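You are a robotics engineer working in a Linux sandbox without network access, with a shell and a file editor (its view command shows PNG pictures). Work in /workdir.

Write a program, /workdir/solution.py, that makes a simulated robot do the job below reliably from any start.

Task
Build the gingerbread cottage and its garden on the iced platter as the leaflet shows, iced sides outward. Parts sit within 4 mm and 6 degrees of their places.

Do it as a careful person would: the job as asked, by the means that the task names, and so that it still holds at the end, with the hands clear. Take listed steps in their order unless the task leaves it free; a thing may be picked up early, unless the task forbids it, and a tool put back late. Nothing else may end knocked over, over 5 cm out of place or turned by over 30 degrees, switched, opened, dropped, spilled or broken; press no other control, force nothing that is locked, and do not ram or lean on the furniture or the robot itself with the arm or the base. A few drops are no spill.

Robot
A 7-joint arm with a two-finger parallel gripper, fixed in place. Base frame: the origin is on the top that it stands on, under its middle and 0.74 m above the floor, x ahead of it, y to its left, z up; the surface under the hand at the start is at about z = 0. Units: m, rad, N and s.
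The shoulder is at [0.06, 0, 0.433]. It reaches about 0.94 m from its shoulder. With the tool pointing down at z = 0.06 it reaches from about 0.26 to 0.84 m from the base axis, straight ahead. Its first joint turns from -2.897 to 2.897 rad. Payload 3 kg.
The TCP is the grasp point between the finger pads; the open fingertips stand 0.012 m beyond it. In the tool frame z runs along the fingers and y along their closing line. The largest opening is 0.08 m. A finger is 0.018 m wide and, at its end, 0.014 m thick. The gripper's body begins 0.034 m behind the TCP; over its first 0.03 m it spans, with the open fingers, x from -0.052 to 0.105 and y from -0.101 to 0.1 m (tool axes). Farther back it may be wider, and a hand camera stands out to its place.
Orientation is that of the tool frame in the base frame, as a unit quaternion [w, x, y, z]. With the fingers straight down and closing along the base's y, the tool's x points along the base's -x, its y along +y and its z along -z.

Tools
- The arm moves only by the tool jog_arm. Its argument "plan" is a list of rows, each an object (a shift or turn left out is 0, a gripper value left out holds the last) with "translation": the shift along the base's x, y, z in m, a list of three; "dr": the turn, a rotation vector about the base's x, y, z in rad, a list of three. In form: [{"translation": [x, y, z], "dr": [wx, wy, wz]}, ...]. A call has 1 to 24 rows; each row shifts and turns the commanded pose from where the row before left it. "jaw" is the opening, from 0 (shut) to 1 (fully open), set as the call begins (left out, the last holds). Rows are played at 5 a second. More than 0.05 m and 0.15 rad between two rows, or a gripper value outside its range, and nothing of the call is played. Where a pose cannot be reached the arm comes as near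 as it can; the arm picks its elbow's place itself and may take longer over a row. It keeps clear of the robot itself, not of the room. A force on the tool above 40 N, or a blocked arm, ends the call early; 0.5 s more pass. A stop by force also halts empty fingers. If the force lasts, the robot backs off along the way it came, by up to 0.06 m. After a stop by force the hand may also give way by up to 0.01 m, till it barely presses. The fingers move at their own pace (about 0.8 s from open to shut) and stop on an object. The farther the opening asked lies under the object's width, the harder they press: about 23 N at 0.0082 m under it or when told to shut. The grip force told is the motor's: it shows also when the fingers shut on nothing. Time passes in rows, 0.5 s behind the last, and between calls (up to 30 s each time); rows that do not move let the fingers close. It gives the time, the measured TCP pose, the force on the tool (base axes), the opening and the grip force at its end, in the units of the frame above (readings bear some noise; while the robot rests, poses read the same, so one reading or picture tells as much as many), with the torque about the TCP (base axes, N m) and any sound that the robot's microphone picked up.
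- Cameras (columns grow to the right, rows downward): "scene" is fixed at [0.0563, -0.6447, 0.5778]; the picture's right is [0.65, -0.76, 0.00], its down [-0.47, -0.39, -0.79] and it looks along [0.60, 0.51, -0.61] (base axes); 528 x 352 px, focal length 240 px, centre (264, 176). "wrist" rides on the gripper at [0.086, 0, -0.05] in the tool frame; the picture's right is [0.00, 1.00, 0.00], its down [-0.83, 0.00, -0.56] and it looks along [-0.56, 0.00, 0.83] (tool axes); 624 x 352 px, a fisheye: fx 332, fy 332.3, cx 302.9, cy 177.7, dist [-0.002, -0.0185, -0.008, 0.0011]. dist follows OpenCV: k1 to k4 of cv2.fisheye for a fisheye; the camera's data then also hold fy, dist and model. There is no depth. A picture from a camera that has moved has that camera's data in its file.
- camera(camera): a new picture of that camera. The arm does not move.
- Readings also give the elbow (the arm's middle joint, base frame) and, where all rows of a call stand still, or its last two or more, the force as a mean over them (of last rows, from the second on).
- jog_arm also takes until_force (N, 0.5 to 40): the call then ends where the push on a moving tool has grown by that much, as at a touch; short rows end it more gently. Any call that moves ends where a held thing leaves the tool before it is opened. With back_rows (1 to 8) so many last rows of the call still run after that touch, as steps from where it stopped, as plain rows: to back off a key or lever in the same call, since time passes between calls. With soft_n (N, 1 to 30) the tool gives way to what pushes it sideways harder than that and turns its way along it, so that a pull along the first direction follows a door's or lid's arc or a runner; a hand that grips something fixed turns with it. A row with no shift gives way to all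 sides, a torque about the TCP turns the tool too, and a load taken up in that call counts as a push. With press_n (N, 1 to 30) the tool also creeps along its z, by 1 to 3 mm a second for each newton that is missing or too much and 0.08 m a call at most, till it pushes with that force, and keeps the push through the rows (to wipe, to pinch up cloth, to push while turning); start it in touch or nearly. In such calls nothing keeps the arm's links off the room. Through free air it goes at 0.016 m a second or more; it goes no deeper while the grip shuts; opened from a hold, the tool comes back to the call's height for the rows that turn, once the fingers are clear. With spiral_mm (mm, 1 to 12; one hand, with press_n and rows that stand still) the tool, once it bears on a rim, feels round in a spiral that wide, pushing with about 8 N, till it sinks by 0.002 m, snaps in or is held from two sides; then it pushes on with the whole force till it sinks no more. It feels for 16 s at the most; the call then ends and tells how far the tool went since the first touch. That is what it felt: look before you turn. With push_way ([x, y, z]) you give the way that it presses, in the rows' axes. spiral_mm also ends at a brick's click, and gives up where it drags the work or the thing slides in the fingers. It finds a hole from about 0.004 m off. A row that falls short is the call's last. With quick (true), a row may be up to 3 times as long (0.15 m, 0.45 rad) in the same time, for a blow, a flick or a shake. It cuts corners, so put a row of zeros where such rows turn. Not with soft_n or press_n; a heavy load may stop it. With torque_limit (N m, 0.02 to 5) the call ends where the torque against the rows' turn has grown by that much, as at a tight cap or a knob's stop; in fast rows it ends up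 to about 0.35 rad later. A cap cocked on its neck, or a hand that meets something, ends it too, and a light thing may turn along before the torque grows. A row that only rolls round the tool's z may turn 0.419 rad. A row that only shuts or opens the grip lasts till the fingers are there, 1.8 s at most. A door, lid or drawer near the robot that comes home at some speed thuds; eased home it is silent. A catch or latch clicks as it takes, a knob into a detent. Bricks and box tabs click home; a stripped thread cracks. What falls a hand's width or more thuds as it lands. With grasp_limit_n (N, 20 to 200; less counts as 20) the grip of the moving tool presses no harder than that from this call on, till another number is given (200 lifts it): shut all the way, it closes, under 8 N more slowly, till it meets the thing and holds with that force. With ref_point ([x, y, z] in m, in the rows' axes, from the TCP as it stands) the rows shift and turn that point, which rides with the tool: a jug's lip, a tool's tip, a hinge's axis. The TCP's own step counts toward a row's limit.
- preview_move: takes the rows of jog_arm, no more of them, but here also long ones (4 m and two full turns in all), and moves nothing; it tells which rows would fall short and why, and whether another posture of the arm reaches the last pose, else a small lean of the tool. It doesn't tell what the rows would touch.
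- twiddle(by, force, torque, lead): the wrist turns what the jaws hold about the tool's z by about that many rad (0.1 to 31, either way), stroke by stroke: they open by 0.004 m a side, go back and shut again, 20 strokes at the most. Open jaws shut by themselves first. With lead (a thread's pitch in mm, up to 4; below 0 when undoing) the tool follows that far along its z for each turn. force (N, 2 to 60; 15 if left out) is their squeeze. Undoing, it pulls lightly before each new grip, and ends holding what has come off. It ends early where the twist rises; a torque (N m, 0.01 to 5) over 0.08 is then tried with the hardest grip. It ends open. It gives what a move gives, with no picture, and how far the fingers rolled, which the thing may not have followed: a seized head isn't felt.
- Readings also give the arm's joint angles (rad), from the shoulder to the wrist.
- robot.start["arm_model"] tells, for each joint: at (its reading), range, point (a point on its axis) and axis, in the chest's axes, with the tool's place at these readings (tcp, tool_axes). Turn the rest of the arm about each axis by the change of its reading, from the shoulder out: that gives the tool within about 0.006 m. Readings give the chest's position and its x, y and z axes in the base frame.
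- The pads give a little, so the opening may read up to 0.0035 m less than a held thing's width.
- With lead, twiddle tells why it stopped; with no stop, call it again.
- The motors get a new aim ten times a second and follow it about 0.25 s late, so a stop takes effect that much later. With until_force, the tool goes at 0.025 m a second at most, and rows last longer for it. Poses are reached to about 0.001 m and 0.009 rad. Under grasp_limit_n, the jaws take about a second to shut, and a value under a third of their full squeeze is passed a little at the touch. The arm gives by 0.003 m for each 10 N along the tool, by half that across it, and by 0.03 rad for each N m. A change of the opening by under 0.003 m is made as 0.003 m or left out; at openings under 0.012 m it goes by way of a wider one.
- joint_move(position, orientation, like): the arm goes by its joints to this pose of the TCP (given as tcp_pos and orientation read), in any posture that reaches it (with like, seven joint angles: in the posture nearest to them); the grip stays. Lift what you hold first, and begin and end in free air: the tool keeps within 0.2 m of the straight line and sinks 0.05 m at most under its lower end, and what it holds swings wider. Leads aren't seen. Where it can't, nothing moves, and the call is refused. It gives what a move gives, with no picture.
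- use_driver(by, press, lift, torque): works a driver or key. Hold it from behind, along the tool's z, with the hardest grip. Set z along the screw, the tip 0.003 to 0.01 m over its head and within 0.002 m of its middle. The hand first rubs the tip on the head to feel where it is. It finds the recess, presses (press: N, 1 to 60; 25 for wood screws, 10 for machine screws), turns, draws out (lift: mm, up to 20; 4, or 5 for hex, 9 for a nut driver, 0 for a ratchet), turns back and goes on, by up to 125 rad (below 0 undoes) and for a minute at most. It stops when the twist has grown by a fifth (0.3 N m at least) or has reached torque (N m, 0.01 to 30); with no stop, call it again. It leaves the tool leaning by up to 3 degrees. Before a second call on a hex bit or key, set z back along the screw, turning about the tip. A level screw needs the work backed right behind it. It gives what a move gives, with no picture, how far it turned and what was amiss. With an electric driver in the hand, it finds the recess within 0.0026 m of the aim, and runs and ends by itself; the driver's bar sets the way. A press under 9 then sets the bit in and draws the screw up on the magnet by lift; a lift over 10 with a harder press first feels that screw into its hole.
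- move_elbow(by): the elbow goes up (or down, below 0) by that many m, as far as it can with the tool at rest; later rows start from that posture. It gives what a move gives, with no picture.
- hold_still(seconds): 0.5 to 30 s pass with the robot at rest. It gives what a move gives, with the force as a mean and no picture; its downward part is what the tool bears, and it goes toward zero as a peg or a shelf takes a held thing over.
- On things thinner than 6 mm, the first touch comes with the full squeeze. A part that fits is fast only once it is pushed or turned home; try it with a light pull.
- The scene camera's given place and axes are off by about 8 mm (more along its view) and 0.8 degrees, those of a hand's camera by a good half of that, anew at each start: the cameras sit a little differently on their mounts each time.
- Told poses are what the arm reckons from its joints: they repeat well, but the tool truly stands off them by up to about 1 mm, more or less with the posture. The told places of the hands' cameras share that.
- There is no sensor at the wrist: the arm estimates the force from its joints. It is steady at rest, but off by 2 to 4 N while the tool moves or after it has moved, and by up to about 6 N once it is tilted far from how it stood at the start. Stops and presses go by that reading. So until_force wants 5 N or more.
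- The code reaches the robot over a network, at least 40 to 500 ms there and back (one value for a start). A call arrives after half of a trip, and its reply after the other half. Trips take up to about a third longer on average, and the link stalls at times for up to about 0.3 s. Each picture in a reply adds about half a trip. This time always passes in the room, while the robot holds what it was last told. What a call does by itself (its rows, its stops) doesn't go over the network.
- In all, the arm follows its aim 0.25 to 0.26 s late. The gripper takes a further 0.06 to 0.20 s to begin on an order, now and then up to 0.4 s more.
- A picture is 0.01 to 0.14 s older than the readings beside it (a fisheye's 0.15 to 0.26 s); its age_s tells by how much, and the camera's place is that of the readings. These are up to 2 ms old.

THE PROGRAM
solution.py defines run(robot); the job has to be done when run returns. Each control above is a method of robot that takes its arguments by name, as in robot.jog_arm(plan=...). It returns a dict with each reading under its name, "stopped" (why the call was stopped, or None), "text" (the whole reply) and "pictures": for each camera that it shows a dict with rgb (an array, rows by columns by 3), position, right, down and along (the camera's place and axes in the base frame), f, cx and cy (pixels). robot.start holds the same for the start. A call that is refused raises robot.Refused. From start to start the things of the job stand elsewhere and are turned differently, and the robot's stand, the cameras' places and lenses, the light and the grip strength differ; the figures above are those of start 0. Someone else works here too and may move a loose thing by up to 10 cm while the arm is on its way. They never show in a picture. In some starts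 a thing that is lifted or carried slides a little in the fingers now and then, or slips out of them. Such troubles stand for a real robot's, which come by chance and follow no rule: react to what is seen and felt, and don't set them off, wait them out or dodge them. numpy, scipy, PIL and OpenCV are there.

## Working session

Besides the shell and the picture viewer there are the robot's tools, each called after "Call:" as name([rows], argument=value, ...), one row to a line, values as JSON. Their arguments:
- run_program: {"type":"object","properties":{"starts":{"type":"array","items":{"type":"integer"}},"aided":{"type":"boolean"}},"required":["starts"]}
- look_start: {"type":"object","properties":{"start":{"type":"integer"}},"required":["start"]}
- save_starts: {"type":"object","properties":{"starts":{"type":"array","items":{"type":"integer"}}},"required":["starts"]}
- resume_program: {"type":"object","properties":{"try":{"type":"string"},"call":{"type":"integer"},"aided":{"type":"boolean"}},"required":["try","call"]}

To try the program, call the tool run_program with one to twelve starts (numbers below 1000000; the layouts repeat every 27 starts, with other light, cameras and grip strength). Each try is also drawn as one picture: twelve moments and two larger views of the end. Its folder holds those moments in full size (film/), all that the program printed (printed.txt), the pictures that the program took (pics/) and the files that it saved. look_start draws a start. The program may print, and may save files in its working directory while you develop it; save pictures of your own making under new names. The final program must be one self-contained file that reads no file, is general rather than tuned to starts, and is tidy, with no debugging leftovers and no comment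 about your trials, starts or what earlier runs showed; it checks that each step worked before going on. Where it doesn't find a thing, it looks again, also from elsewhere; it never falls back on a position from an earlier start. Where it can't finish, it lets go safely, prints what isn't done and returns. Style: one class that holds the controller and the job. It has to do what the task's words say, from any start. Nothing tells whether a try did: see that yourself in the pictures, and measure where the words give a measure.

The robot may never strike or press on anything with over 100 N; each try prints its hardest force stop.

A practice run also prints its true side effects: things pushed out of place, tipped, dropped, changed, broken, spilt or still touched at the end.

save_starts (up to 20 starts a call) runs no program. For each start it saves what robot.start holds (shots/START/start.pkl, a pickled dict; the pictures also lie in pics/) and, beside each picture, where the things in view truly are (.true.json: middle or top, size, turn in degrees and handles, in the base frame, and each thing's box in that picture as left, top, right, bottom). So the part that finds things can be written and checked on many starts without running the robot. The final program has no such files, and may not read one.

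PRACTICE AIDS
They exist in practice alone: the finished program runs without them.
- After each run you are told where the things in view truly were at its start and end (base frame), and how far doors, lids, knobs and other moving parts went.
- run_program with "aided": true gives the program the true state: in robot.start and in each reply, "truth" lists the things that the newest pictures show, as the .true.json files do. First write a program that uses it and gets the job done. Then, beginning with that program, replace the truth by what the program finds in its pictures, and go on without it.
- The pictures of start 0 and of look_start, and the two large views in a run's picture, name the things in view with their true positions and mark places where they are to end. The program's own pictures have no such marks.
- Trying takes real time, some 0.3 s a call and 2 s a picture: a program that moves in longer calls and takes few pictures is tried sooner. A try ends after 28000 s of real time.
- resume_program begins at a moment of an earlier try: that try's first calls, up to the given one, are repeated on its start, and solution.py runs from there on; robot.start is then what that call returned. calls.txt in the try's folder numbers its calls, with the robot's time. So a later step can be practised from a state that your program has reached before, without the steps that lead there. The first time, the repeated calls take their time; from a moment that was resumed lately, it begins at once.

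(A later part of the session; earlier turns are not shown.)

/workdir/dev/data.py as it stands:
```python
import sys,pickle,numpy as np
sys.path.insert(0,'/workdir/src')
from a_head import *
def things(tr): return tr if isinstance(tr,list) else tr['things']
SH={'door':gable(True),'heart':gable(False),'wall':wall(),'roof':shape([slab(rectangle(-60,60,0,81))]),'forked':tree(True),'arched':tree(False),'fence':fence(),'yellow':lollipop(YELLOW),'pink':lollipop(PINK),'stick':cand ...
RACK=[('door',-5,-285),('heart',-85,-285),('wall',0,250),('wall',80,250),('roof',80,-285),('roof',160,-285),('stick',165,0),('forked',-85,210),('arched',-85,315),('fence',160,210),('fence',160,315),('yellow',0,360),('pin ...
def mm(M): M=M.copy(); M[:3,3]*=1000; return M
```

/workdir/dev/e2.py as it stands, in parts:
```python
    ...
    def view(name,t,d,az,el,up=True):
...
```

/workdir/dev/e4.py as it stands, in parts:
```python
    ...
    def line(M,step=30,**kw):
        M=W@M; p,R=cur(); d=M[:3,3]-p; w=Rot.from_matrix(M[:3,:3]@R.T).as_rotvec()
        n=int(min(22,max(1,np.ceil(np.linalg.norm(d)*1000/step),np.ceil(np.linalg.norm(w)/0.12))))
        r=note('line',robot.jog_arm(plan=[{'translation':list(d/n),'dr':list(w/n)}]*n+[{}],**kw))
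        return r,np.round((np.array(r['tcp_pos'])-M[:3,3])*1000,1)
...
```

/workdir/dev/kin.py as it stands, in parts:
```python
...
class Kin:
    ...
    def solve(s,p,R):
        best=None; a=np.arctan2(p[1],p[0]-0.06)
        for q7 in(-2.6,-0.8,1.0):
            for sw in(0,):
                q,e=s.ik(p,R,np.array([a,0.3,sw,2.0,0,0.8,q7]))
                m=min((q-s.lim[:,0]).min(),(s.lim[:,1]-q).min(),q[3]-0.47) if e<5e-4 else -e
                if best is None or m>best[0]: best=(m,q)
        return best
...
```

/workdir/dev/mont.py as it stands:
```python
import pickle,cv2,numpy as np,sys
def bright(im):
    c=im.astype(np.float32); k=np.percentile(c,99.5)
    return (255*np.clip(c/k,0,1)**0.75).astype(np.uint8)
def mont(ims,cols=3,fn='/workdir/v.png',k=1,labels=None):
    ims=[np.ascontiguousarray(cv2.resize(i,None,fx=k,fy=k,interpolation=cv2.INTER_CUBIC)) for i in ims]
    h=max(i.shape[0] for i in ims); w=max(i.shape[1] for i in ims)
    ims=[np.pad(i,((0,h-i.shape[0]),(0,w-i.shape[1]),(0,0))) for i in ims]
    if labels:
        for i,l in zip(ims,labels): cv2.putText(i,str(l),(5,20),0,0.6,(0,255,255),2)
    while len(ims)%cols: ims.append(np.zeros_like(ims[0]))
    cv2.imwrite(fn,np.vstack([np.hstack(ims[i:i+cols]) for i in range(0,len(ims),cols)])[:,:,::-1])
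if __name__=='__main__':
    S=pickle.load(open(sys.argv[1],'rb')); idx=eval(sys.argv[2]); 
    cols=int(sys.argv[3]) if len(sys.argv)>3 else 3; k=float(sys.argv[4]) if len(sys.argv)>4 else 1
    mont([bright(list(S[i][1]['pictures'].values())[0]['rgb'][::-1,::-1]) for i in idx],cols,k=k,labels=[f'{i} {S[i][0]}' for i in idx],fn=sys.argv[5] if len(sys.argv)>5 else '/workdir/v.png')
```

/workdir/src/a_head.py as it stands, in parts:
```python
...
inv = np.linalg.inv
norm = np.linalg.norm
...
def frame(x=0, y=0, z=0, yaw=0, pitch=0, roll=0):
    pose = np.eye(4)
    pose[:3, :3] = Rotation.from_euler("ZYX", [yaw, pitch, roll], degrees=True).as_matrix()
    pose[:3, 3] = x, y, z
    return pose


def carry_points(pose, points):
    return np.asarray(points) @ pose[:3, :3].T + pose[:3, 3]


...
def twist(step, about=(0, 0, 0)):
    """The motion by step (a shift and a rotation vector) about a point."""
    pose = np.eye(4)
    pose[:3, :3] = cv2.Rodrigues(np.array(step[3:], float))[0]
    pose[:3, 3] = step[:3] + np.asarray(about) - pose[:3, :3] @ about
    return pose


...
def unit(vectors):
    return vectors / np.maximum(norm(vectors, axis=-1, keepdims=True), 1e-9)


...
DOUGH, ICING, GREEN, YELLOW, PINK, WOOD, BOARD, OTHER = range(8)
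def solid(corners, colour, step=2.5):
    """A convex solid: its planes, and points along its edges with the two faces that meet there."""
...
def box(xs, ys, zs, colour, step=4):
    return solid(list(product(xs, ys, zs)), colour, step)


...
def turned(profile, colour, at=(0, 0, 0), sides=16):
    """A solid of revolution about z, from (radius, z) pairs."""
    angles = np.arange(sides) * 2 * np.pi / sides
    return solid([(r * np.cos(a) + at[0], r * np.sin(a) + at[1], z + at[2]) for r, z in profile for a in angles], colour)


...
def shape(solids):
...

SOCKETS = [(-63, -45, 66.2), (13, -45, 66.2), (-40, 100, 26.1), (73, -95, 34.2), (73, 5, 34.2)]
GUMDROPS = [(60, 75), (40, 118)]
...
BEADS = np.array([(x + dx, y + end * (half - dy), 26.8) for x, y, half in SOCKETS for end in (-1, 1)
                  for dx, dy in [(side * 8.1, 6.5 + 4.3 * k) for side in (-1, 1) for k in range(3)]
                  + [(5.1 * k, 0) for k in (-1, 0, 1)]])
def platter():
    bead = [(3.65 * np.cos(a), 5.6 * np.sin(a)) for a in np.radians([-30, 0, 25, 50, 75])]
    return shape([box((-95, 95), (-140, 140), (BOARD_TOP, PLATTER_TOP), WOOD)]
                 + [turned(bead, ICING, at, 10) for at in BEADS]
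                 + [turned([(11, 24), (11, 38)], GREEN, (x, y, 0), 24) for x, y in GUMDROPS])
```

```bash
cd /workdir/src; cat > b_cam.py <<'E'


# ---------------------------------------------------------------- pictures

def make_view(picture, mount):
    """A hand camera picture with its lens and its pose, corrected by the camera's mounting error."""
    u, _, v = np.linalg.svd(np.array([picture["right"], picture["down"], picture["along"]]).T)
    told = frame(*np.array(picture["position"]) * 1000)
    told[:3, :3] = u @ v
    return Record(told=told, pose=told @ mount, rgb=np.asarray(picture["rgb"], np.float32),
                  focal=np.array([picture["f"], picture.get("fy", picture["f"])]),
                  middle=np.array([picture["cx"], picture["cy"]]), lens=np.r_[np.array(picture["dist"])[::-1], 1])


def project(view, points):
    local = (points - view.pose[:3, 3]) @ view.pose[:3, :3]
    radius = np.maximum(np.hypot(local[..., 0], local[..., 1]), 1e-9)
    angle = np.minimum(np.arctan2(radius, local[..., 2]), 1.45)
    return local[..., :2] * (angle * np.polyval(view.lens, angle * angle) / radius)[..., None] * view.focal + view.middle


def rays_of(view, pixels):
    flat = (pixels - view.middle) / view.focal
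    angle = bent = norm(flat, axis=-1)
    for _ in range(6):
        angle = bent / np.polyval(view.lens, np.minimum(angle, 1.45) ** 2)
    return np.concatenate([unit(flat) * np.sin(angle)[..., None], np.cos(angle)[..., None]], -1) @ view.pose[:3, :3].T


def in_picture(view, pixels, border=3):
    return ((pixels > border) & (pixels < np.array(view.rgb.shape[1::-1]) - 1 - border)).all(-1)


def read(image, pixels):
    return ndimage.map_coordinates(image, [pixels[..., 1], pixels[..., 0]], order=1, mode="nearest")


def cast(eye, rays, bodies):
    """Distance to, body index of and colour of what each ray meets first."""
    depth, owner, colour = np.full(len(rays), np.inf), np.full(len(rays), -1), np.full(len(rays), OTHER)

    def passing(origin, directions, ball):
        toward = ball.centre - origin
        return np.flatnonzero(directions @ toward > np.sqrt(toward @ toward - ball.radius ** 2)
                              if norm(toward) > ball.radius else np.ones(len(directions), bool))

    for index, body in enumerate(bodies):
        origin, local = carry_points(inv(body.pose), eye), rays @ body.pose[:3, :3]
        near = passing(origin, local, body.shape)
        local = local[near]
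        for piece in body.shape.solids if len(near) else []:
            some = passing(origin, local, piece)
            if len(some):
                rate = local[some] @ piece.planes[:, :3].T
                reach = -(piece.planes[:, :3] @ origin + piece.planes[:, 3]) / np.where(rate == 0, 1e-12, rate)
                enter, leave = np.where(rate < 0, reach, 0).max(1), np.where(rate >= 0, reach, np.inf).min(1)
                hit = (enter < leave) & (enter < depth[near[some]])
                which = near[some[hit]]
                depth[which], owner[which], colour[which] = enter[hit], index, piece.colour
    return depth, owner, colour


def render(view, bodies, step=2):
    """What the model expects at every step-th pixel."""
    rows, columns = view.rgb.shape[:2]
    pixels = np.stack(np.meshgrid(np.arange(0, columns, step), np.arange(0, rows, step)), -1)
    layers = cast(view.pose[:3, 3], rays_of(view, pixels.reshape(-1, 2)), bodies)
    return [layer.reshape(pixels.shape[:2]) for layer in layers]
E
cd /workdir/dev; cat >> data.py <<'E'
exec(open('/workdir/src/b_cam.py').read())
from mont import mont,bright
PL=platter(); BD=shape([box((-120,200),(-390,390),(0,12),BOARD)])
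def kit(W): return [Record(name='platter',shape=PL,pose=W.copy()),Record(name='board',shape=BD,pose=W.copy())]+[Record(name=n,shape=SH[n],pose=W@frame(x,y,21 if n=='stick' else 12)) for n,x,y in RACK]
LAYS={0:(520,235,0),1:(420,335,0),2:(520,185,0),4:(498.5,-95.5,-45),9:(470,285,0),22:(470,235,0)}
for a,bs in{0:(10,14,17,18,24,25),1:(7,),2:(3,8,11,13,15,16,19,20,21,26),4:(5,6,12),22:(23,)}.items():
    for b in bs: LAYS[b]=LAYS[a]
def WOF(s): x,y,a=LAYS[s%27]; return frame(x,y,0,a)
E
cat > col.py <<'E'
from data import *
import time
np.set_printoptions(precision=2,suppress=True,linewidth=200)
rows=[]
for s in range(40):
    st=pickle.load(open(f'../shots/{s}/start.pkl','rb')); v=make_view(st['pictures']['wrist'],np.eye(4))
    if s in(10,13,14,18,21,24,27,28,33,39): continue
    t=time.time(); d,o,c=render(v,kit(WOF(s))); t=time.time()-t
    im=cv2.GaussianBlur(v.rgb,(0,0),0.8)[::2,::2]+1; c[120:]=OTHER; out=[]
    for k in(BOARD,WOOD,DOUGH):
        m=ndimage.binary_erosion(c==k,iterations=3 if k!=GREEN else 2)
        if m.sum()<20: out.append(np.full(3,np.nan)); continue
        p=im[m]; out.append(np.r_[np.median(p[:,1]),np.median(np.log(p[:,0]/p[:,1])),np.median(np.log(p[:,2]/p[:,1]))])
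    if s<40: print(s,out[0],'wood',np.r_[out[1][0]/out[0][0],out[1][1:]-out[0][1:]],'dough',np.r_[out[2][0]/out[0][0],out[2][1:]-out[0][1:]],'noise',round(float(np.median(abs(v.rgb-cv2.GaussianBlur(v.rgb,(0,0),1)))),1))
print(t)
E
python3 col.py
```

```text
0 [68.16 -0.06 -0.24] wood [ 0.59  0.38 -0.01] dough [ 0.43  0.64 -0.74] noise 0.7
1 [111.33  -0.05  -0.28] wood [ 0.57  0.35 -0.02] dough [ 0.32  0.66 -0.73] noise 0.7
2 [71.17 -0.03 -0.25] wood [ 0.52  0.39 -0.06] dough [ 0.43  0.68 -0.86] noise 1.3
3 [81.78 -0.03 -0.26] wood [ 0.52  0.4  -0.07] dough [ 0.45  0.68 -0.84] noise 0.5
4 [78.27 -0.04 -0.26] wood [ 0.51  0.4  -0.08] dough [ 0.42  0.69 -0.91] noise 0.8
5 [92.5  -0.05 -0.27] wood [ 0.49  0.39 -0.07] dough [ 0.43  0.7  -1.  ] noise 0.5
6 [99.12 -0.09 -0.2 ] wood [ 0.47  0.39 -0.05] dough [ 0.43  0.66 -0.67] noise 0.9
7 [84.66 -0.06 -0.26] wood [ 0.47  0.41 -0.09] dough [ 0.44  0.62 -0.58] noise 0.5
8 [79.12 -0.07 -0.23] wood [ 0.49  0.38 -0.05] dough [ 0.44  0.67 -0.81] noise 0.6
9 [110.3   -0.07  -0.21] wood [ 0.45  0.43 -0.12] dough [ 0.29  0.7  -0.76] noise 0.6
11 [75.51 -0.1  -0.18] wood [ 0.56  0.36 -0.01] dough [ 0.46  0.68 -0.8 ] noise 0.8
12 [80.49 -0.08 -0.22] wood [ 0.56  0.38 -0.04] dough [ 0.42  0.66 -0.88] noise 1.1
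15 [99.28 -0.02 -0.26] wood [ 0.51  0.38 -0.05] dough [ 0.49  0.61 -0.6 ] noise 1.2
16 [77.39 -0.06 -0.24] wood [ 0.48  0.39 -0.05] dough [ 0.41  0.69 -0.9 ] noise 0.5
17 [76.9  -0.05 -0.26] wood [ 0.51  0.4  -0.08] dough [ 0.4   0.69 -0.87] noise 0.7
19 [93.38 -0.12 -0.2 ] wood [ 0.43  0.42 -0.08] dough [ 0.37  0.67 -0.74] noise 0.6
20 [75.66 -0.07 -0.29] wood [ 0.46  0.39 -0.06] dough [ 0.43  0.66 -0.78] noise 1.1
22 [60.31 -0.11 -0.23] wood [ 0.61  0.37 -0.01] dough [ 0.44  0.7  -0.94] noise 0.6
23 [90.87 -0.17 -0.2 ] wood [ 0.46  0.42 -0.09] dough [ 0.42  0.66 -0.72] noise 0.8
25 [80.52 -0.1  -0.23] wood [ 0.52  0.38 -0.04] dough [ 0.44  0.69 -0.86] noise 0.8
26 [75.34 -0.06 -0.3 ] wood [0.91 0.29 0.05] dough [ 0.56  0.48 -0.8 ] noise 0.8
29 [78.58 -0.03 -0.25] wood [ 0.59  0.36 -0.02] dough [ 0.48  0.67 -0.76] noise 0.6
30 [100.02  -0.01  -0.28] wood [ 0.52  0.39 -0.07] dough [ 0.35  0.73 -0.98] noise 1.3
31 [93.27 -0.06 -0.23] wood [ 0.53  0.36 -0.01] dough [ 0.49  0.68 -0.77] noise 0.5
32 [101.94  -0.06  -0.21] wood [ 0.64  0.35 -0.03] dough [ 0.45  0.64 -0.86] noise 0.7
34 [82.3  -0.11 -0.22] wood [ 0.65  0.35 -0.  ] dough [ 0.48  0.67 -0.76] noise 0.7
35 [63.93 -0.07 -0.24] wood [ 0.64  0.36 -0.01] dough [ 0.46  0.68 -0.82] noise 0.9
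36 [73.95 -0.02 -0.27] wood [ 0.5   0.4  -0.08] dough [ 0.42  0.69 -0.94] noise 0.9
37 [72.7  -0.06 -0.22] wood [ 0.54  0.39 -0.04] dough [ 0.42  0.63 -0.74] noise 1.2
38 [82.98 -0.13 -0.22] wood [ 0.64  0.34 -0.  ] dough [ 0.59  0.62 -0.61] noise 1.1
0.0367588996887207
```

```bash
cd /workdir/dev; cat > col2.py <<'E'
from data import *
ims=[]
for run,idx in(('010_start3',range(0,56,2)),('010_start22',range(0,56,2)),('010_start9',range(0,56,2))):
    S=pickle.load(open(f'../runs/{run}/shots.pkl','rb')); v=make_view(S[0][1]['pictures']['wrist'],np.eye(4))
    d,o,c=render(v,kit(mm(S[0][1]['W']))); c[120:]=OTHER
    ref=np.median(v.rgb[::2,::2][ndimage.binary_erosion(c==BOARD,iterations=3)],0); print(ref)
    acc=np.zeros((600,600,3)); n=np.zeros((600,600))
    for i in idx:
        im=cv2.GaussianBlur(S[i][1]['pictures']['wrist']['rgb'].astype(np.float32),(0,0),0.8)
        flat=(abs(im-cv2.GaussianBlur(im,(0,0),2)).max(-1)<0.06*im.max(-1))
        p=(im[flat]+2)/(ref+2); r=np.log(p[:,0]/p[:,1]); b=np.log(p[:,2]/p[:,1])
        x=np.clip((r+1)*200,0,599).astype(int); y=np.clip((1-b)*200,0,599).astype(int)
        np.add.at(acc,(y,x),im[flat]); np.add.at(n,(y,x),1)
    o=acc/np.maximum(n,1)[...,None]; o=np.clip(o*1.6,0,255); o[n<2]=(0,0,90); o=np.ascontiguousarray(o.astype(np.uint8))
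    for k in range(0,600,100):
        cv2.line(o,(k,0),(k,599),(80,80,160)); cv2.line(o,(0,k),(599,k),(80,80,160)); cv2.putText(o,str(k/200-1),(k+2,595),0,.45,(255,255,255)); cv2.putText(o,str(1-k/200),(2,k+12),0,.45,(255,255,255))
    ims.append(o)
mont(ims,3)
E
python3 col2.py
```

```text
[67. 69. 53.]
[55. 61. 49.]
[77. 82. 67.]
```

View /workdir/v.png

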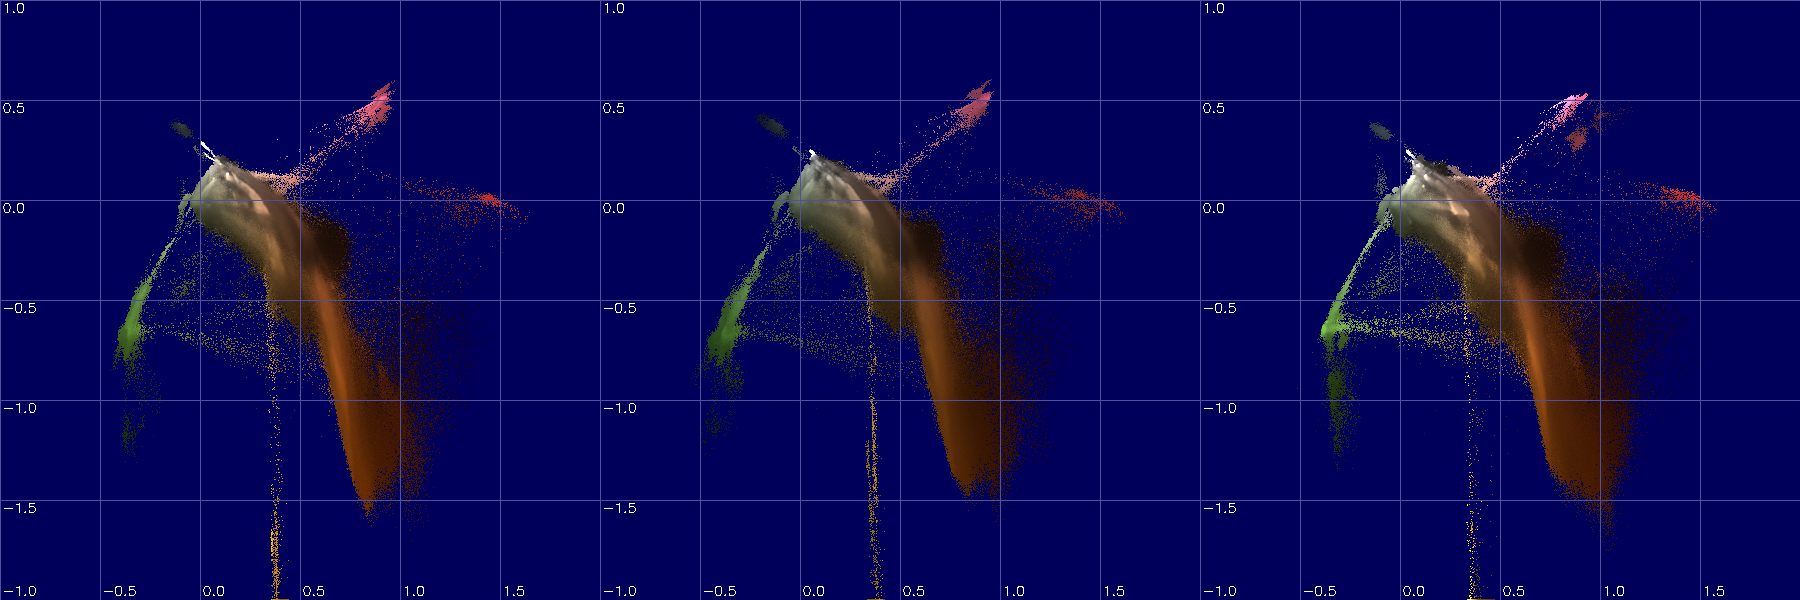

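```bash
cd /workdir/src; cat >> b_cam.py <<'E'


def ramp(value, low, high):
    return np.clip((value - low) / (high - low), 0, 1)


def classify(view, board_colour):
    """Adds to a view how much each pixel looks like each colour of the kit, judged against the board."""
    view.tone = (cv2.GaussianBlur(view.rgb, (0, 0), 0.7) + 2) / (board_colour + 2)
    red, blue = (np.log(view.tone[..., k] / view.tone[..., 1]) for k in (0, 2))
    view.like = {DOUGH: ramp(red, 0.46, 0.58) * ramp(-blue, 0.18, 0.38),
                 ICING: ramp(-red, -0.45, -0.3) * ramp(np.log(view.tone[..., 2]), -0.5, 0.7),
                 GREEN: ramp(-red, 0.02, 0.2) * ramp(-blue, 0.1, 0.35),
                 YELLOW: ramp(-blue, 0.5, 0.85) * ramp(-red, -0.56, -0.46) * ramp(red, 0.1, 0.25),
                 PINK: ramp(red, 0.45, 0.65) * ramp(blue, 0.12, 0.3)}
    return view


def outline_of(view, body, bodies):
    """The body's silhouette points that stand out against what lies behind them."""
    eye = view.pose[:3, 3]
    edges = body.shape.edges @ body.pose[:3, :3].T
    sight = edges[:, 0] + body.pose[:3, 3] - eye
    keep = ((edges[:, 2] * sight).sum(1) * (edges[:, 3] * sight).sum(1) < 0) & (body.shape.colours < WOOD)
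    edges, sight, colours = edges[keep], sight[keep], body.shape.colours[keep]
    normal = np.cross(edges[:, 1], unit(sight))
    keep = (norm(normal, axis=1) > 0.25) & in_picture(view, project(view, eye + sight))
    edges, sight, colours, normal = edges[keep], sight[keep], colours[keep], unit(normal[keep])
    normal *= np.sign((normal * (edges[:, 2] + edges[:, 3])).sum(1))[:, None]
    distance = norm(sight, axis=1)
    aside = normal * distance[:, None] / view.focal[0]
    depth, _, colour = cast(eye, unit(np.r_[sight - 0.3 * aside, sight + 2 * aside]), bodies)
    depth, behind = depth.reshape(2, -1), colour.reshape(2, -1)[1]
    keep = (depth[0] > distance - 10) & (depth[1] > distance - 0.5) & (behind != colours)
    return eye + sight[keep], normal[keep], edges[keep, 1], colours[keep]


def match_outline(view, body, bodies, reach):
    """Looks for the silhouette in the picture, up to reach pixels across it."""
    points, normal, tangent, colours = outline_of(view, body, bodies)
    pixels = project(view, points)
    across = unit(project(view, points + 0.1 * tangent) - pixels)[:, ::-1] * [1, -1]
    scale = ((project(view, points + 0.1 * normal) - pixels) * across).sum(1) / 0.1
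    across, scale = across * np.sign(scale)[:, None], abs(scale)
    steps = np.arange(-reach - 2, reach + 2.01, 0.5)
    lines = pixels[:, None] + steps[:, None] * across[:, None]
    like = np.zeros(lines.shape[:2])
    for colour in np.unique(colours):
        like[colours == colour] = read(view.like[colour], lines[colours == colour])
    tone = np.stack([read(view.tone[..., k], lines) for k in range(3)], -1)
    drop = np.clip(like[:, :-6] - like[:, 6:], 0, 1)
    sharp = norm(tone[:, 2:-4] - tone[:, 4:-2], axis=-1) * np.minimum(drop, 0.4)
    steps = steps[3:-3]
    best = np.clip((drop * np.sqrt(sharp) * np.exp(-0.5 * (steps / reach) ** 2)).argmax(1), 2, len(steps) - 3)
    rows = np.arange(len(best))
    best = np.clip(best - 2 + sharp[rows[:, None], best[:, None] + np.arange(-2, 3)].argmax(1), 1, len(steps) - 2)
    a, b, c = (sharp[rows, best + k] for k in (-1, 0, 1))
    offset = steps[best] + np.clip(0.25 * (a - c) / np.minimum(a - 2 * b + c, -1e-9), -0.5, 0.5)
    found = (drop[rows, best] > 0.25) & (b >= a) & (b >= c)
    return Record(points=points[found], normal=normal[found], scale=scale[found], offset=offset[found],
                  expected=len(points), all=pixels)


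def fit(views, free, scenery, reaches=(6, 4, 3, 2), drift=(1.0, 0.002), mount=None):
    """Moves the free bodies till their silhouettes lie on the pictures' edges.

    free lists (body, slack, pivot): the body may give by about slack (mm and rad along its own
    axes) about that point of it.  Views after the first may give by drift, as the arm's told pose
    is a little off, and all of them by mount.  Sets each body's share of matched edge points.
    """
    first_view = 6 * len(free)
    slack = np.concatenate([give for _, give, _ in free] + [np.full(6, 1e-6)]
                           + [np.repeat(drift, 3)] * (len(views) - 1) + [np.repeat(mount or (1e-6, 1e-6), 3)])
    total = np.zeros(len(slack))
    for reach in reaches:
        rows, offsets = [], []
        for k, view in enumerate(views):
            bodies = scenery + [body for body, _, _ in free] + view.hand
            for i, (body, _, pivot) in enumerate(free):
                seen = match_outline(view, body, bodies, reach)
                pull = seen.normal * seen.scale[:, None]

                def moving(axes, about):
                    return np.c_[pull @ axes, np.cross(seen.points - about, pull) @ axes]

                row = np.zeros((len(pull), len(slack)))
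                row[:, 6 * i:6 * i + 6] = moving(body.pose[:3, :3], carry_points(body.pose, pivot))
                row[:, -6:] = row[:, first_view + 6 * k:first_view + 6 * k + 6] = -moving(view.pose[:3, :3], view.pose[:3, 3])
                rows.append(row)
                offsets.append(seen.offset)
        rows, offsets = np.concatenate(rows) * slack, np.concatenate(offsets)
        step = np.zeros(len(slack))
        for spread in np.geomspace(reach, max(0.6, reach / 5), 8):
            weighted = rows.T / (1 + ((offsets - rows @ step) / spread) ** 2) ** 2 / 2
            step = np.linalg.solve(weighted @ rows + np.eye(len(slack)), weighted @ offsets - total)
        total += step
        step = (step * slack).reshape(-1, 6)
        for (body, _, pivot), move in zip(free, step):
            body.pose = body.pose @ twist(move, pivot)
        for view, move in zip(views, step[len(free):]):
            view.pose = view.pose @ twist(move + step[-1])
    for body, _, _ in free:
        seen = [match_outline(view, body, scenery + [b for b, _, _ in free] + view.hand, 3) for view in views]
        body.matched = sum((abs(s.offset) < 1.2).sum() for s in seen)
        body.share = body.matched / max(1, sum(s.expected for s in seen))


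def hand_shape(opening):
    """The gripper in the tool frame: two fingers, the body with the camera, and the wrist."""
    half = opening / 2
    fingers = [solid([(x * wide, side * y, z) for x in (-1, 1) for wide, thick, z in ((9, 14, 12), (11, 24, -34))
                      for y in (half, half + thick)], OTHER, 50) for side in (-1, 1)]
    return shape(fingers)
E
cd /workdir/dev; cat >> data.py <<'E'
np.set_printoptions(precision=2,suppress=True,linewidth=200)
def tool_of(rd):
    M=frame(*np.array(rd['tcp_pos'])*1000); q=rd['orientation']; M[:3,:3]=Rotation.from_quat([*q[1:],q[0]]).as_matrix(); return M
def mk(r,mount,ref):
    v=make_view(r['pictures']['wrist'],mount); rd=r['read']; v.tool=tool_of(rd); v.hand=[Record(name='hand',shape=hand_shape(rd['opening']*1000),pose=v.tool)]
    return classify(v,ref) if ref is not None else v
def board_colour(v,bodies):
    d,o,c=render(v,bodies+v.hand); return np.median(v.rgb[::2,::2][ndimage.binary_erosion(c==BOARD,iterations=3)],0)
def overlay(v,bodies,scen=[],k=3,crop=None,reach=3,pad=12):
    im=cv2.resize(bright(v.rgb),None,fx=k,fy=k,interpolation=cv2.INTER_CUBIC); allp=[]
    for b in bodies:
        s=match_outline(v,b,scen+bodies+v.hand,reach); allp.append(s.all)
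        for p in s.all: cv2.circle(im,tuple(np.round((p+.5)*k-.5).astype(int)),1,(0,0,255),-1)
        for p,o in zip(project(v,s.points),s.offset): cv2.circle(im,tuple(np.round((p+.5)*k-.5).astype(int)),1,(0,255,255) if abs(o)<0.7 else (255,0,255) if o>0 else (255,255,0),-1)
    if crop is None:
        a=np.concatenate(allp); crop=np.r_[np.maximum(a.min(0)-pad,0),a.max(0)+pad].astype(int) if len(a) else (0,0,50,50)
    return im[crop[1]*k:crop[3]*k,crop[0]*k:crop[2]*k][::-1,::-1]
def pack(ims,width=1900,fn='/workdir/v.png'):
    rows=[[]]
    for i in ims:
        if sum(j.shape[1]+4 for j in rows[-1])+i.shape[1]>width and rows[-1]: rows.append([])
        rows[-1].append(i)
    out=[]
    for r in rows:
        h=max(i.shape[0] for i in r); o=np.hstack([np.pad(i,((0,h-i.shape[0]+4),(0,4),(0,0))) for i in r])[:,:width]; out.append(np.pad(o,((0,0),(0,width-o.shape[1]),(0,0))))
    cv2.imwrite(fn,np.vstack(out)[:,:,::-1])
def six(M): return np.r_[M[:3,3],np.degrees(Rotation.from_matrix(M[:3,:3]).as_rotvec())]
def calib(S,idx=(0,1,2,3),W=None):
    W=mm(S[0][1]['W']) if W is None else W; B=kit(W); v=mk(S[idx[0]][1],np.eye(4),None); ref=board_colour(v,B)
    V=[mk(S[i][1],np.eye(4),ref) for i in idx]
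    for v in V:
        P=Record(shape=PL,pose=W.copy()); fit([v],[(P,np.array([8,8,4,.01,.01,.02]),(0,0,24))],[],(14,10,6,4,3)); v.first=P.pose; 
    B[0].pose=V[0].first
    for v in V[1:]: v.pose=B[0].pose@inv(v.first)@v.pose
    return B,V,ref
E
cat > t2.py <<'E'
from data import *
import time
for s in(3,22,9,5,1,10):
    S=pickle.load(open(f'../runs/010_start{s}/shots.pkl','rb')); W=mm(S[0][1]['W']); B=kit(W); v=mk(S[0][1],np.eye(4),None); ref=board_colour(v,B)
    for i in range(4):
        v=mk(S[i][1],np.eye(4),ref); P=Record(shape=PL,pose=W.copy()); t=time.time(); fit([v],[(P,np.array([8,8,4,.01,.01,.02]),(0,0,24))],[],(14,10,6,4,3))
        print(s,i,six(inv(W)@P.pose),P.matched,round(P.share,2),round(time.time()-t,1))
E
python3 t2.py
```

```text
3 0 [ 0.4   5.42  3.71  0.04 -0.13  0.31] 679 0.9 0.1
3 1 [-5.58 -1.04  3.63 -0.1  -0.36  0.14] 554 0.82 0.1
3 2 [-0.81 -5.25  3.52  0.12 -0.36  0.27] 654 0.94 0.1
3 3 [ 1.2  -5.39  2.81  0.25 -0.29  0.21] 655 0.94 0.1
22 0 [ 1.94 -2.81  0.71 -0.09 -0.39 -0.04] 712 0.94 0.1
22 1 [ 0.98 -0.78  1.06  0.06 -0.29 -0.24] 584 0.85 0.1
22 2 [-1.23 -0.53  0.31  0.05  0.04 -0.09] 679 0.95 0.1
22 3 [-0.49 -0.79  0.78  0.05  0.   -0.14] 661 0.95 0.1
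9 0 [ 0.06  2.66  2.72 -0.19 -0.39  0.45] 576 0.76 0.1
9 1 [-1.78  0.16  2.1   0.03 -0.63  0.2 ] 502 0.74 0.1
9 2 [-0.3  -0.43  2.61  0.18 -0.25  0.45] 555 0.79 0.1
9 3 [ 1.23 -0.17  2.31  0.48  0.03  0.28] 644 0.92 0.1
5 0 [-3.15  0.97 -3.36  0.09  0.14  0.6 ] 701 0.93 0.1
5 1 [-1.37 -0.98 -4.11 -0.36 -0.3   0.45] 558 0.83 0.1
5 2 [ 2.05 -1.2  -3.72 -0.1  -0.33  0.56] 695 0.94 0.1
5 3 [-0.06 -0.64 -4.27  0.33 -0.4   0.48] 658 0.95 0.1
1 0 [ 4.64 -0.58 -7.24 -0.46 -0.49  0.07] 663 0.88 0.1
1 1 [ 1.69  7.72 -5.8   0.38 -0.54 -0.31] 587 0.82 0.1
1 2 [-3.14  1.97 -7.48  0.46  0.13  0.03] 651 0.9 0.1
1 3 [-6.77  2.58 -4.76  0.51  0.46 -0.24] 646 0.94 0.1
10 0 [ 3.2  -1.95  9.41  0.17 -0.06 -0.04] 673 0.89 0.1
10 1 [ 3.71 -0.6   9.55 -0.19 -0.1  -0.12] 552 0.82 0.1
10 2 [-1.59  3.93  8.74 -0.07 -0.54 -0.07] 629 0.92 0.1
10 3 [ 3.06  3.83  8.78 -0.03 -0.21 -0.02] 649 0.94 0.1
```

```bash
cd /workdir/dev; python3 - <<'E'
s=open('data.py').read().split('def calib')[0]
s+='''from scipy.optimize import least_squares
def calib(S,idx=(0,1,2,3),W=None,verbose=False):
    W=mm(S[0][1]['W']) if W is None else W; v=mk(S[idx[0]][1],np.eye(4),None); ref=board_colour(v,kit(W))
    V=[mk(S[i][1],np.eye(4),ref) for i in idx]; seen=[]; pts=BEADS[::7]
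    for v in V:
        P=Record(shape=PL,pose=W.copy()); fit([v],[(P,np.array([8,8,8,.02,.02,.02]),(0,0,24))],[],(14,10,6,4,3,2,2)); seen.append(carry_points(inv(v.told)@P.pose,pts))
    def res(x): return np.concatenate([(carry_points(v.told@twist(x[:6]),p)-carry_points(W@twist(x[6:]),pts)).ravel()/2.5 for v,p in zip(V,seen)]+[x/[5,5,5,.01,.01,.01,50,50,.5,.002,.002,1]])
    r=least_squares(res,np.zeros(12),x_scale=[1,1,1,.005,.005,.005]*2); x=r.x
    if verbose: print(six(twist(x[:6])),six(twist(x[6:])),np.std(r.fun[:-12])*2.5)
    return twist(x[:6]),W@twist(x[6:]),ref
'''
open('data.py','w').write(s)
E
cat > t3.py <<'E'
from data import *
for s in(3,22,9,5,1,10):
    S=pickle.load(open(f'../runs/010_start{s}/shots.pkl','rb')); calib(S,verbose=True)
S=pickle.load(open(f'../runs/005_start4/shots.pkl','rb')); M,W,ref=calib(S,range(11),WOF(4),True); B=kit(W); ims=[]
for b,idx in((2,(17,18,19,16)),(3,(14,15,20)),(4,(23,24,25)),(9,(23,26,27))):
    V=[mk(S[i][1],M,ref) for i in idx]; o=[x for x in B if x is not B[b]]; P0=B[b].pose.copy()
    fit(V,[(B[b],np.array([3,3,3,.02,.02,.02]),(0,0,0))],o); print(B[b].name,six(inv(P0)@B[b].pose),B[b].matched,B[b].share)
    ims+=[overlay(v,[B[b]],o,3 if b>3 else 2) for v in V[:2]]
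pack(ims)
E
python3 t3.py
```

```text
[-5.38 -1.85  3.29 -0.1  -0.    0.25] [-0.26  0.03 -0.02  0.01 -0.02  0.01] 0.22922216477273746
[ 0.41 -0.94  0.23  0.13  0.13  0.07] [ 0.19 -1.65 -0.07 -0.01 -0.02 -0.13] 0.21659488391027829
[-2.4  -0.44  2.58  0.07  0.19  0.27] [-0.25  1.3  -0.03  0.   -0.03  0.19] 0.20921922660417522
[-1.04  2.18 -2.71 -0.27  0.02  0.19] [-0.5  -0.03 -0.03  0.   -0.01  0.36] 0.17422271380722232
[-0.54 -0.1  -8.21  0.36  0.41  0.22] [ 0.43  1.09 -0.07  0.   -0.01 -0.11] 0.20686196411316107
[ 2.85 -5.2   8.02 -0.12  0.03  0.  ] [ 0.71  0.96  0.09 -0.   -0.02 -0.05] 0.23975980373618316Traceback (most recent call last):
  File "/workdir/dev/t3.py", line 4, in <module>
    S=pickle.load(open(f'../runs/005_start4/shots.pkl','rb')); M,W,ref=calib(S,range(11),WOF(4),True); B=kit(W); ims=[]
                                                                       ~~~~~^^^^^^^^^^^^^^^^^^^^^^^^^
  File "/workdir/dev/data.py", line 45, in calib
    W=mm(S[0][1]['W']) if W is None else W; v=mk(S[idx[0]][1],np.eye(4),None); ref=board_colour(v,kit(W))
                                              ~~^^^^^^^^^^^^^^^^^^^^^^^^^^^^^
  File "/workdir/dev/data.py", line 20, in mk
    v=make_view(r['pictures']['wrist'],mount); rd=r['read']; v.tool=tool_of(rd); v.hand=[Record(name='hand',shape=hand_shape(rd['opening']*1000),pose=v.tool)]
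                                                                                                                             ~~^^^^^^^^^^^
KeyError: 'opening'
```

View /workdir/v.png

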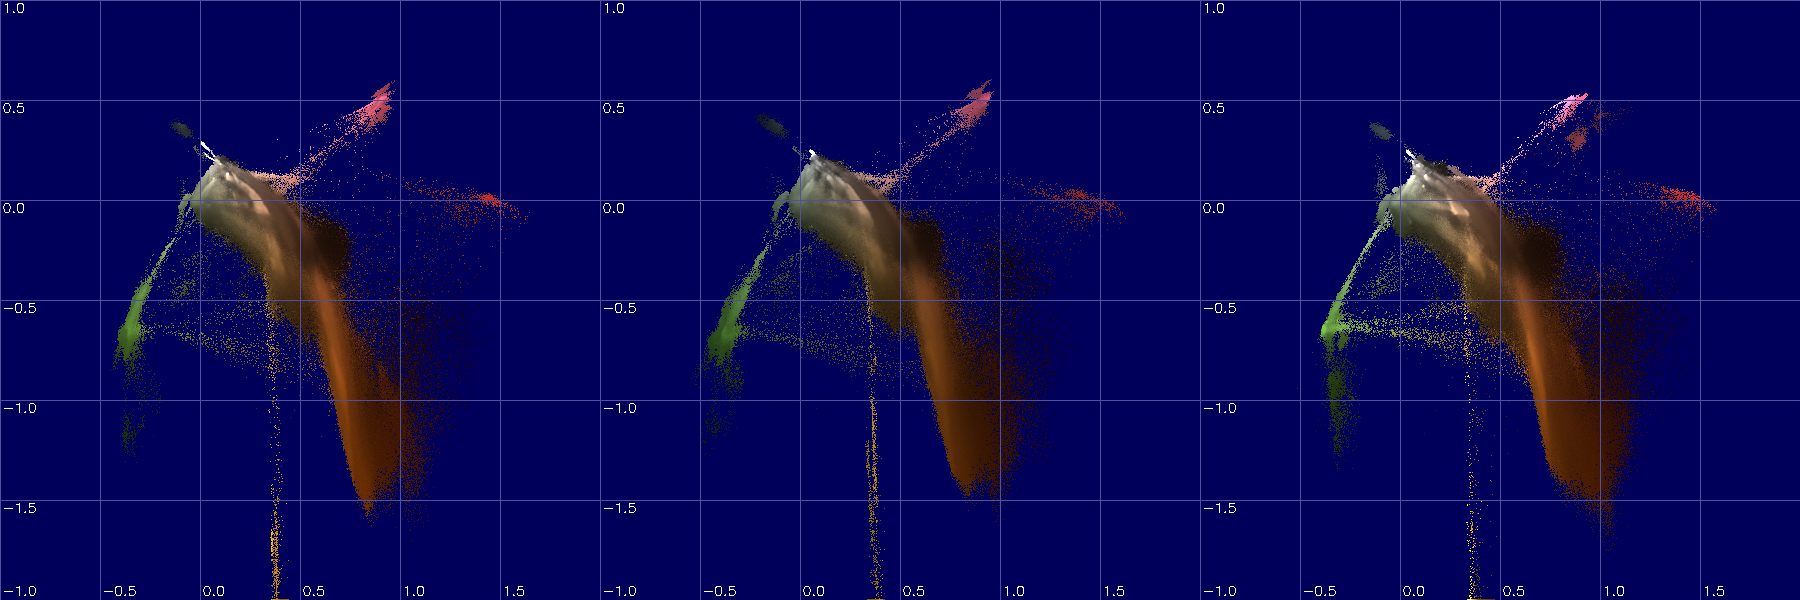

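```bash
cd /workdir/dev; sed -i "s/rd\['opening'\]\*1000/rd.get('opening',0.08)*1000/" data.py; sed -i '2,3d' t3.py; python3 t3.py
```

```text
[ 5.1   2.81 -3.98  0.12  0.23  0.13] [-0.56 -0.75 -0.49 -0.02 -0.03 -0.03] 0.333629800999031
door [-1.89 -0.89 -2.07 -0.45  0.46  0.22] 445 0.45829042224510813
heart [ 1.13 -0.24  3.33  0.28 -1.1  -0.17] 548 0.6618357487922706
wall [ 1.56  1.39  0.4   0.29 -0.51  0.22] 448 0.6372688477951636
forked [ 2.12  0.91  0.04  0.14 -0.83  0.04] 332 0.6421663442940039
```

View /workdir/v.png

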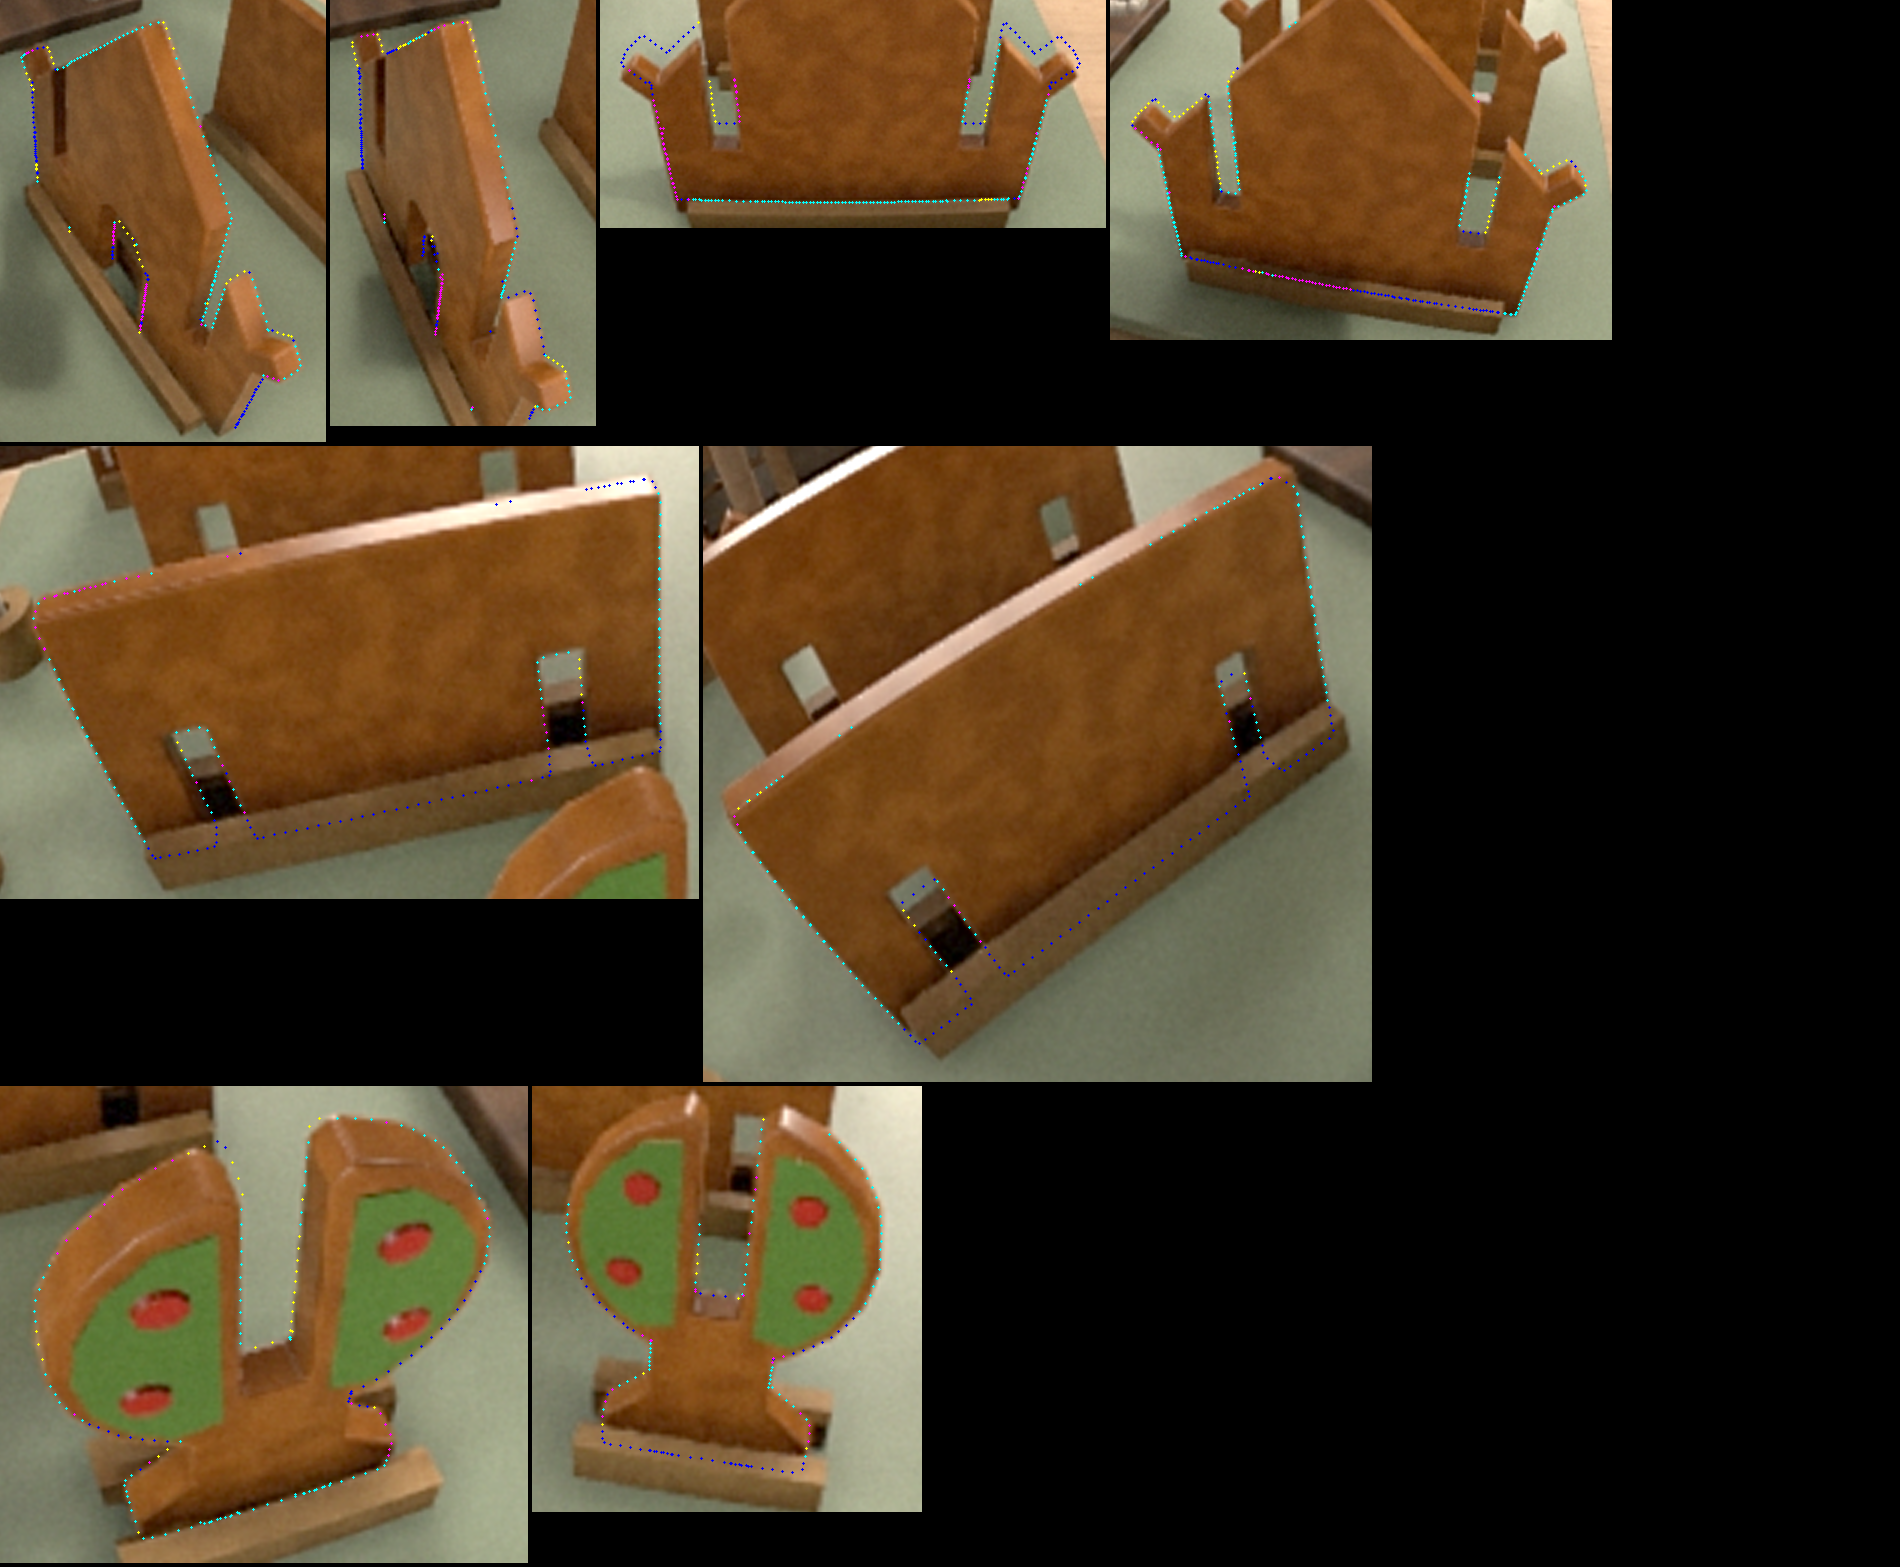

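```bash
cd /workdir/src; python3 - <<'E'
s=open('b_cam.py').read()
s=s.replace("""    view.like = {DOUGH:""","""    view.like = {BOARD: ramp(red, 0.08, 0.33), DOUGH:""")
s=s.replace("""    return eye + sight[keep], normal[keep], edges[keep, 1], colours[keep]""","""    colours = np.where((colours == DOUGH) & (behind == BOARD), BOARD, colours)
    return eye + sight[keep], normal[keep], edges[keep, 1], colours[keep]""")
s=s.replace("""+ [np.full(6, 1e-6)]
                           + [np.repeat(drift, 3)] * (len(views) - 1) + [np.repeat(mount or (1e-6, 1e-6), 3)])""","""+ [np.repeat(drift, 3)] * len(views))""")
s=s.replace("row[:, -6:] = row[:, first_view","row[:, first_view").replace("twist(move + step[-1])","twist(move)").replace(", mount=None)",")")
s=s.replace("view.hand","[hand_in(view)]")
s=s.replace("def fit(views","""def hand_in(view):
    return Record(shape=view.fingers, pose=view.pose @ view.to_tool)


def fit(views""")
open('b_cam.py','w').write(s)
s=open('a_head.py').read()
s=s.replace("SOCKETS =",'''def rails(half):
    return shape([solid([(side * x, y, z) for y in (-half, half) for x, z in ((4.7, 0), (4.7, 8), (6.7, 10), (12.7, 10), (12.7, 0))],
                        WOOD) for side in (-1, 1)])


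SOCKETS =''')
open('a_head.py','w').write(s)
s=open('../dev/data.py').read()
s=s.replace("v.hand=[Record(name='hand',shape=hand_shape(rd.get('opening',0.08)*1000),pose=v.tool)]","v.fingers=hand_shape(rd.get('opening',0.08)*1000); v.to_tool=inv(v.told@mount)@v.tool").replace("v.hand","[hand_in(v)]")
s=s.replace("(14,10,6,4,3,2,2))","(14,10,6,4,3,2,2),(0,0))")
s+='''
RH={'door':60,'heart':60,'wall':58,'roof':58,'forked':24,'arched':24,'fence':28}
HOLD=shape([turned([(10,0),(10,16)],WOOD)])
def racks(W): return [Record(name='rack',shape=rails(RH[n]) if n in RH else HOLD,pose=W@frame(x,y,12)) for n,x,y in RACK if n!='stick']
def wire(v,bodies,k=3,crop=(0,0,624,352)):
    im=cv2.resize(bright(v.rgb),None,fx=k,fy=k,interpolation=cv2.INTER_CUBIC)
    for b in bodies:
        e=b.shape.edges@b.pose[:3,:3].T; P=e[:,0]+b.pose[:3,3]; s=P-v.pose[:3,3]; m=((e[:,2]*s).sum(1)<0)|((e[:,3]*s).sum(1)<0)
        for p in project(v,P[m]): cv2.circle(im,tuple(np.round((p+.5)*k-.5).astype(int)),1,(0,0,255),-1)
    return im[crop[1]*k:crop[3]*k,crop[0]*k:crop[2]*k][::-1,::-1]
'''
open('../dev/data.py','w').write(s)
E
cd ../dev; cat > t4.py <<'E'
from data import *
S=pickle.load(open(f'../runs/010_start3/shots.pkl','rb')); M,W,ref=calib(S); B=kit(W); R=racks(W); ims=[]
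for i,fix,crop in((20,(6,7),(380,20,624,200)),(36,(0,),(0,0,624,260)),(48,(13,14),(100,0,624,330))):
    v=mk(S[i][1],M,ref); print(S[i][0])
    fit([v],[(B[j],np.zeros(6),(0,0,0)) for j in fix],[B[1]]+R)
    v2=hand_in(v); v2.shape=shape([solid(s.corners,OTHER,2) for s in v2.shape.solids])
    ims.append(wire(v,R+[v2],3 if i==20 else 2,crop))
pack([ims[0],ims[2]])
E
python3 t4.py
```

```text
roof prepick
arched prepick
yellow prepick
```

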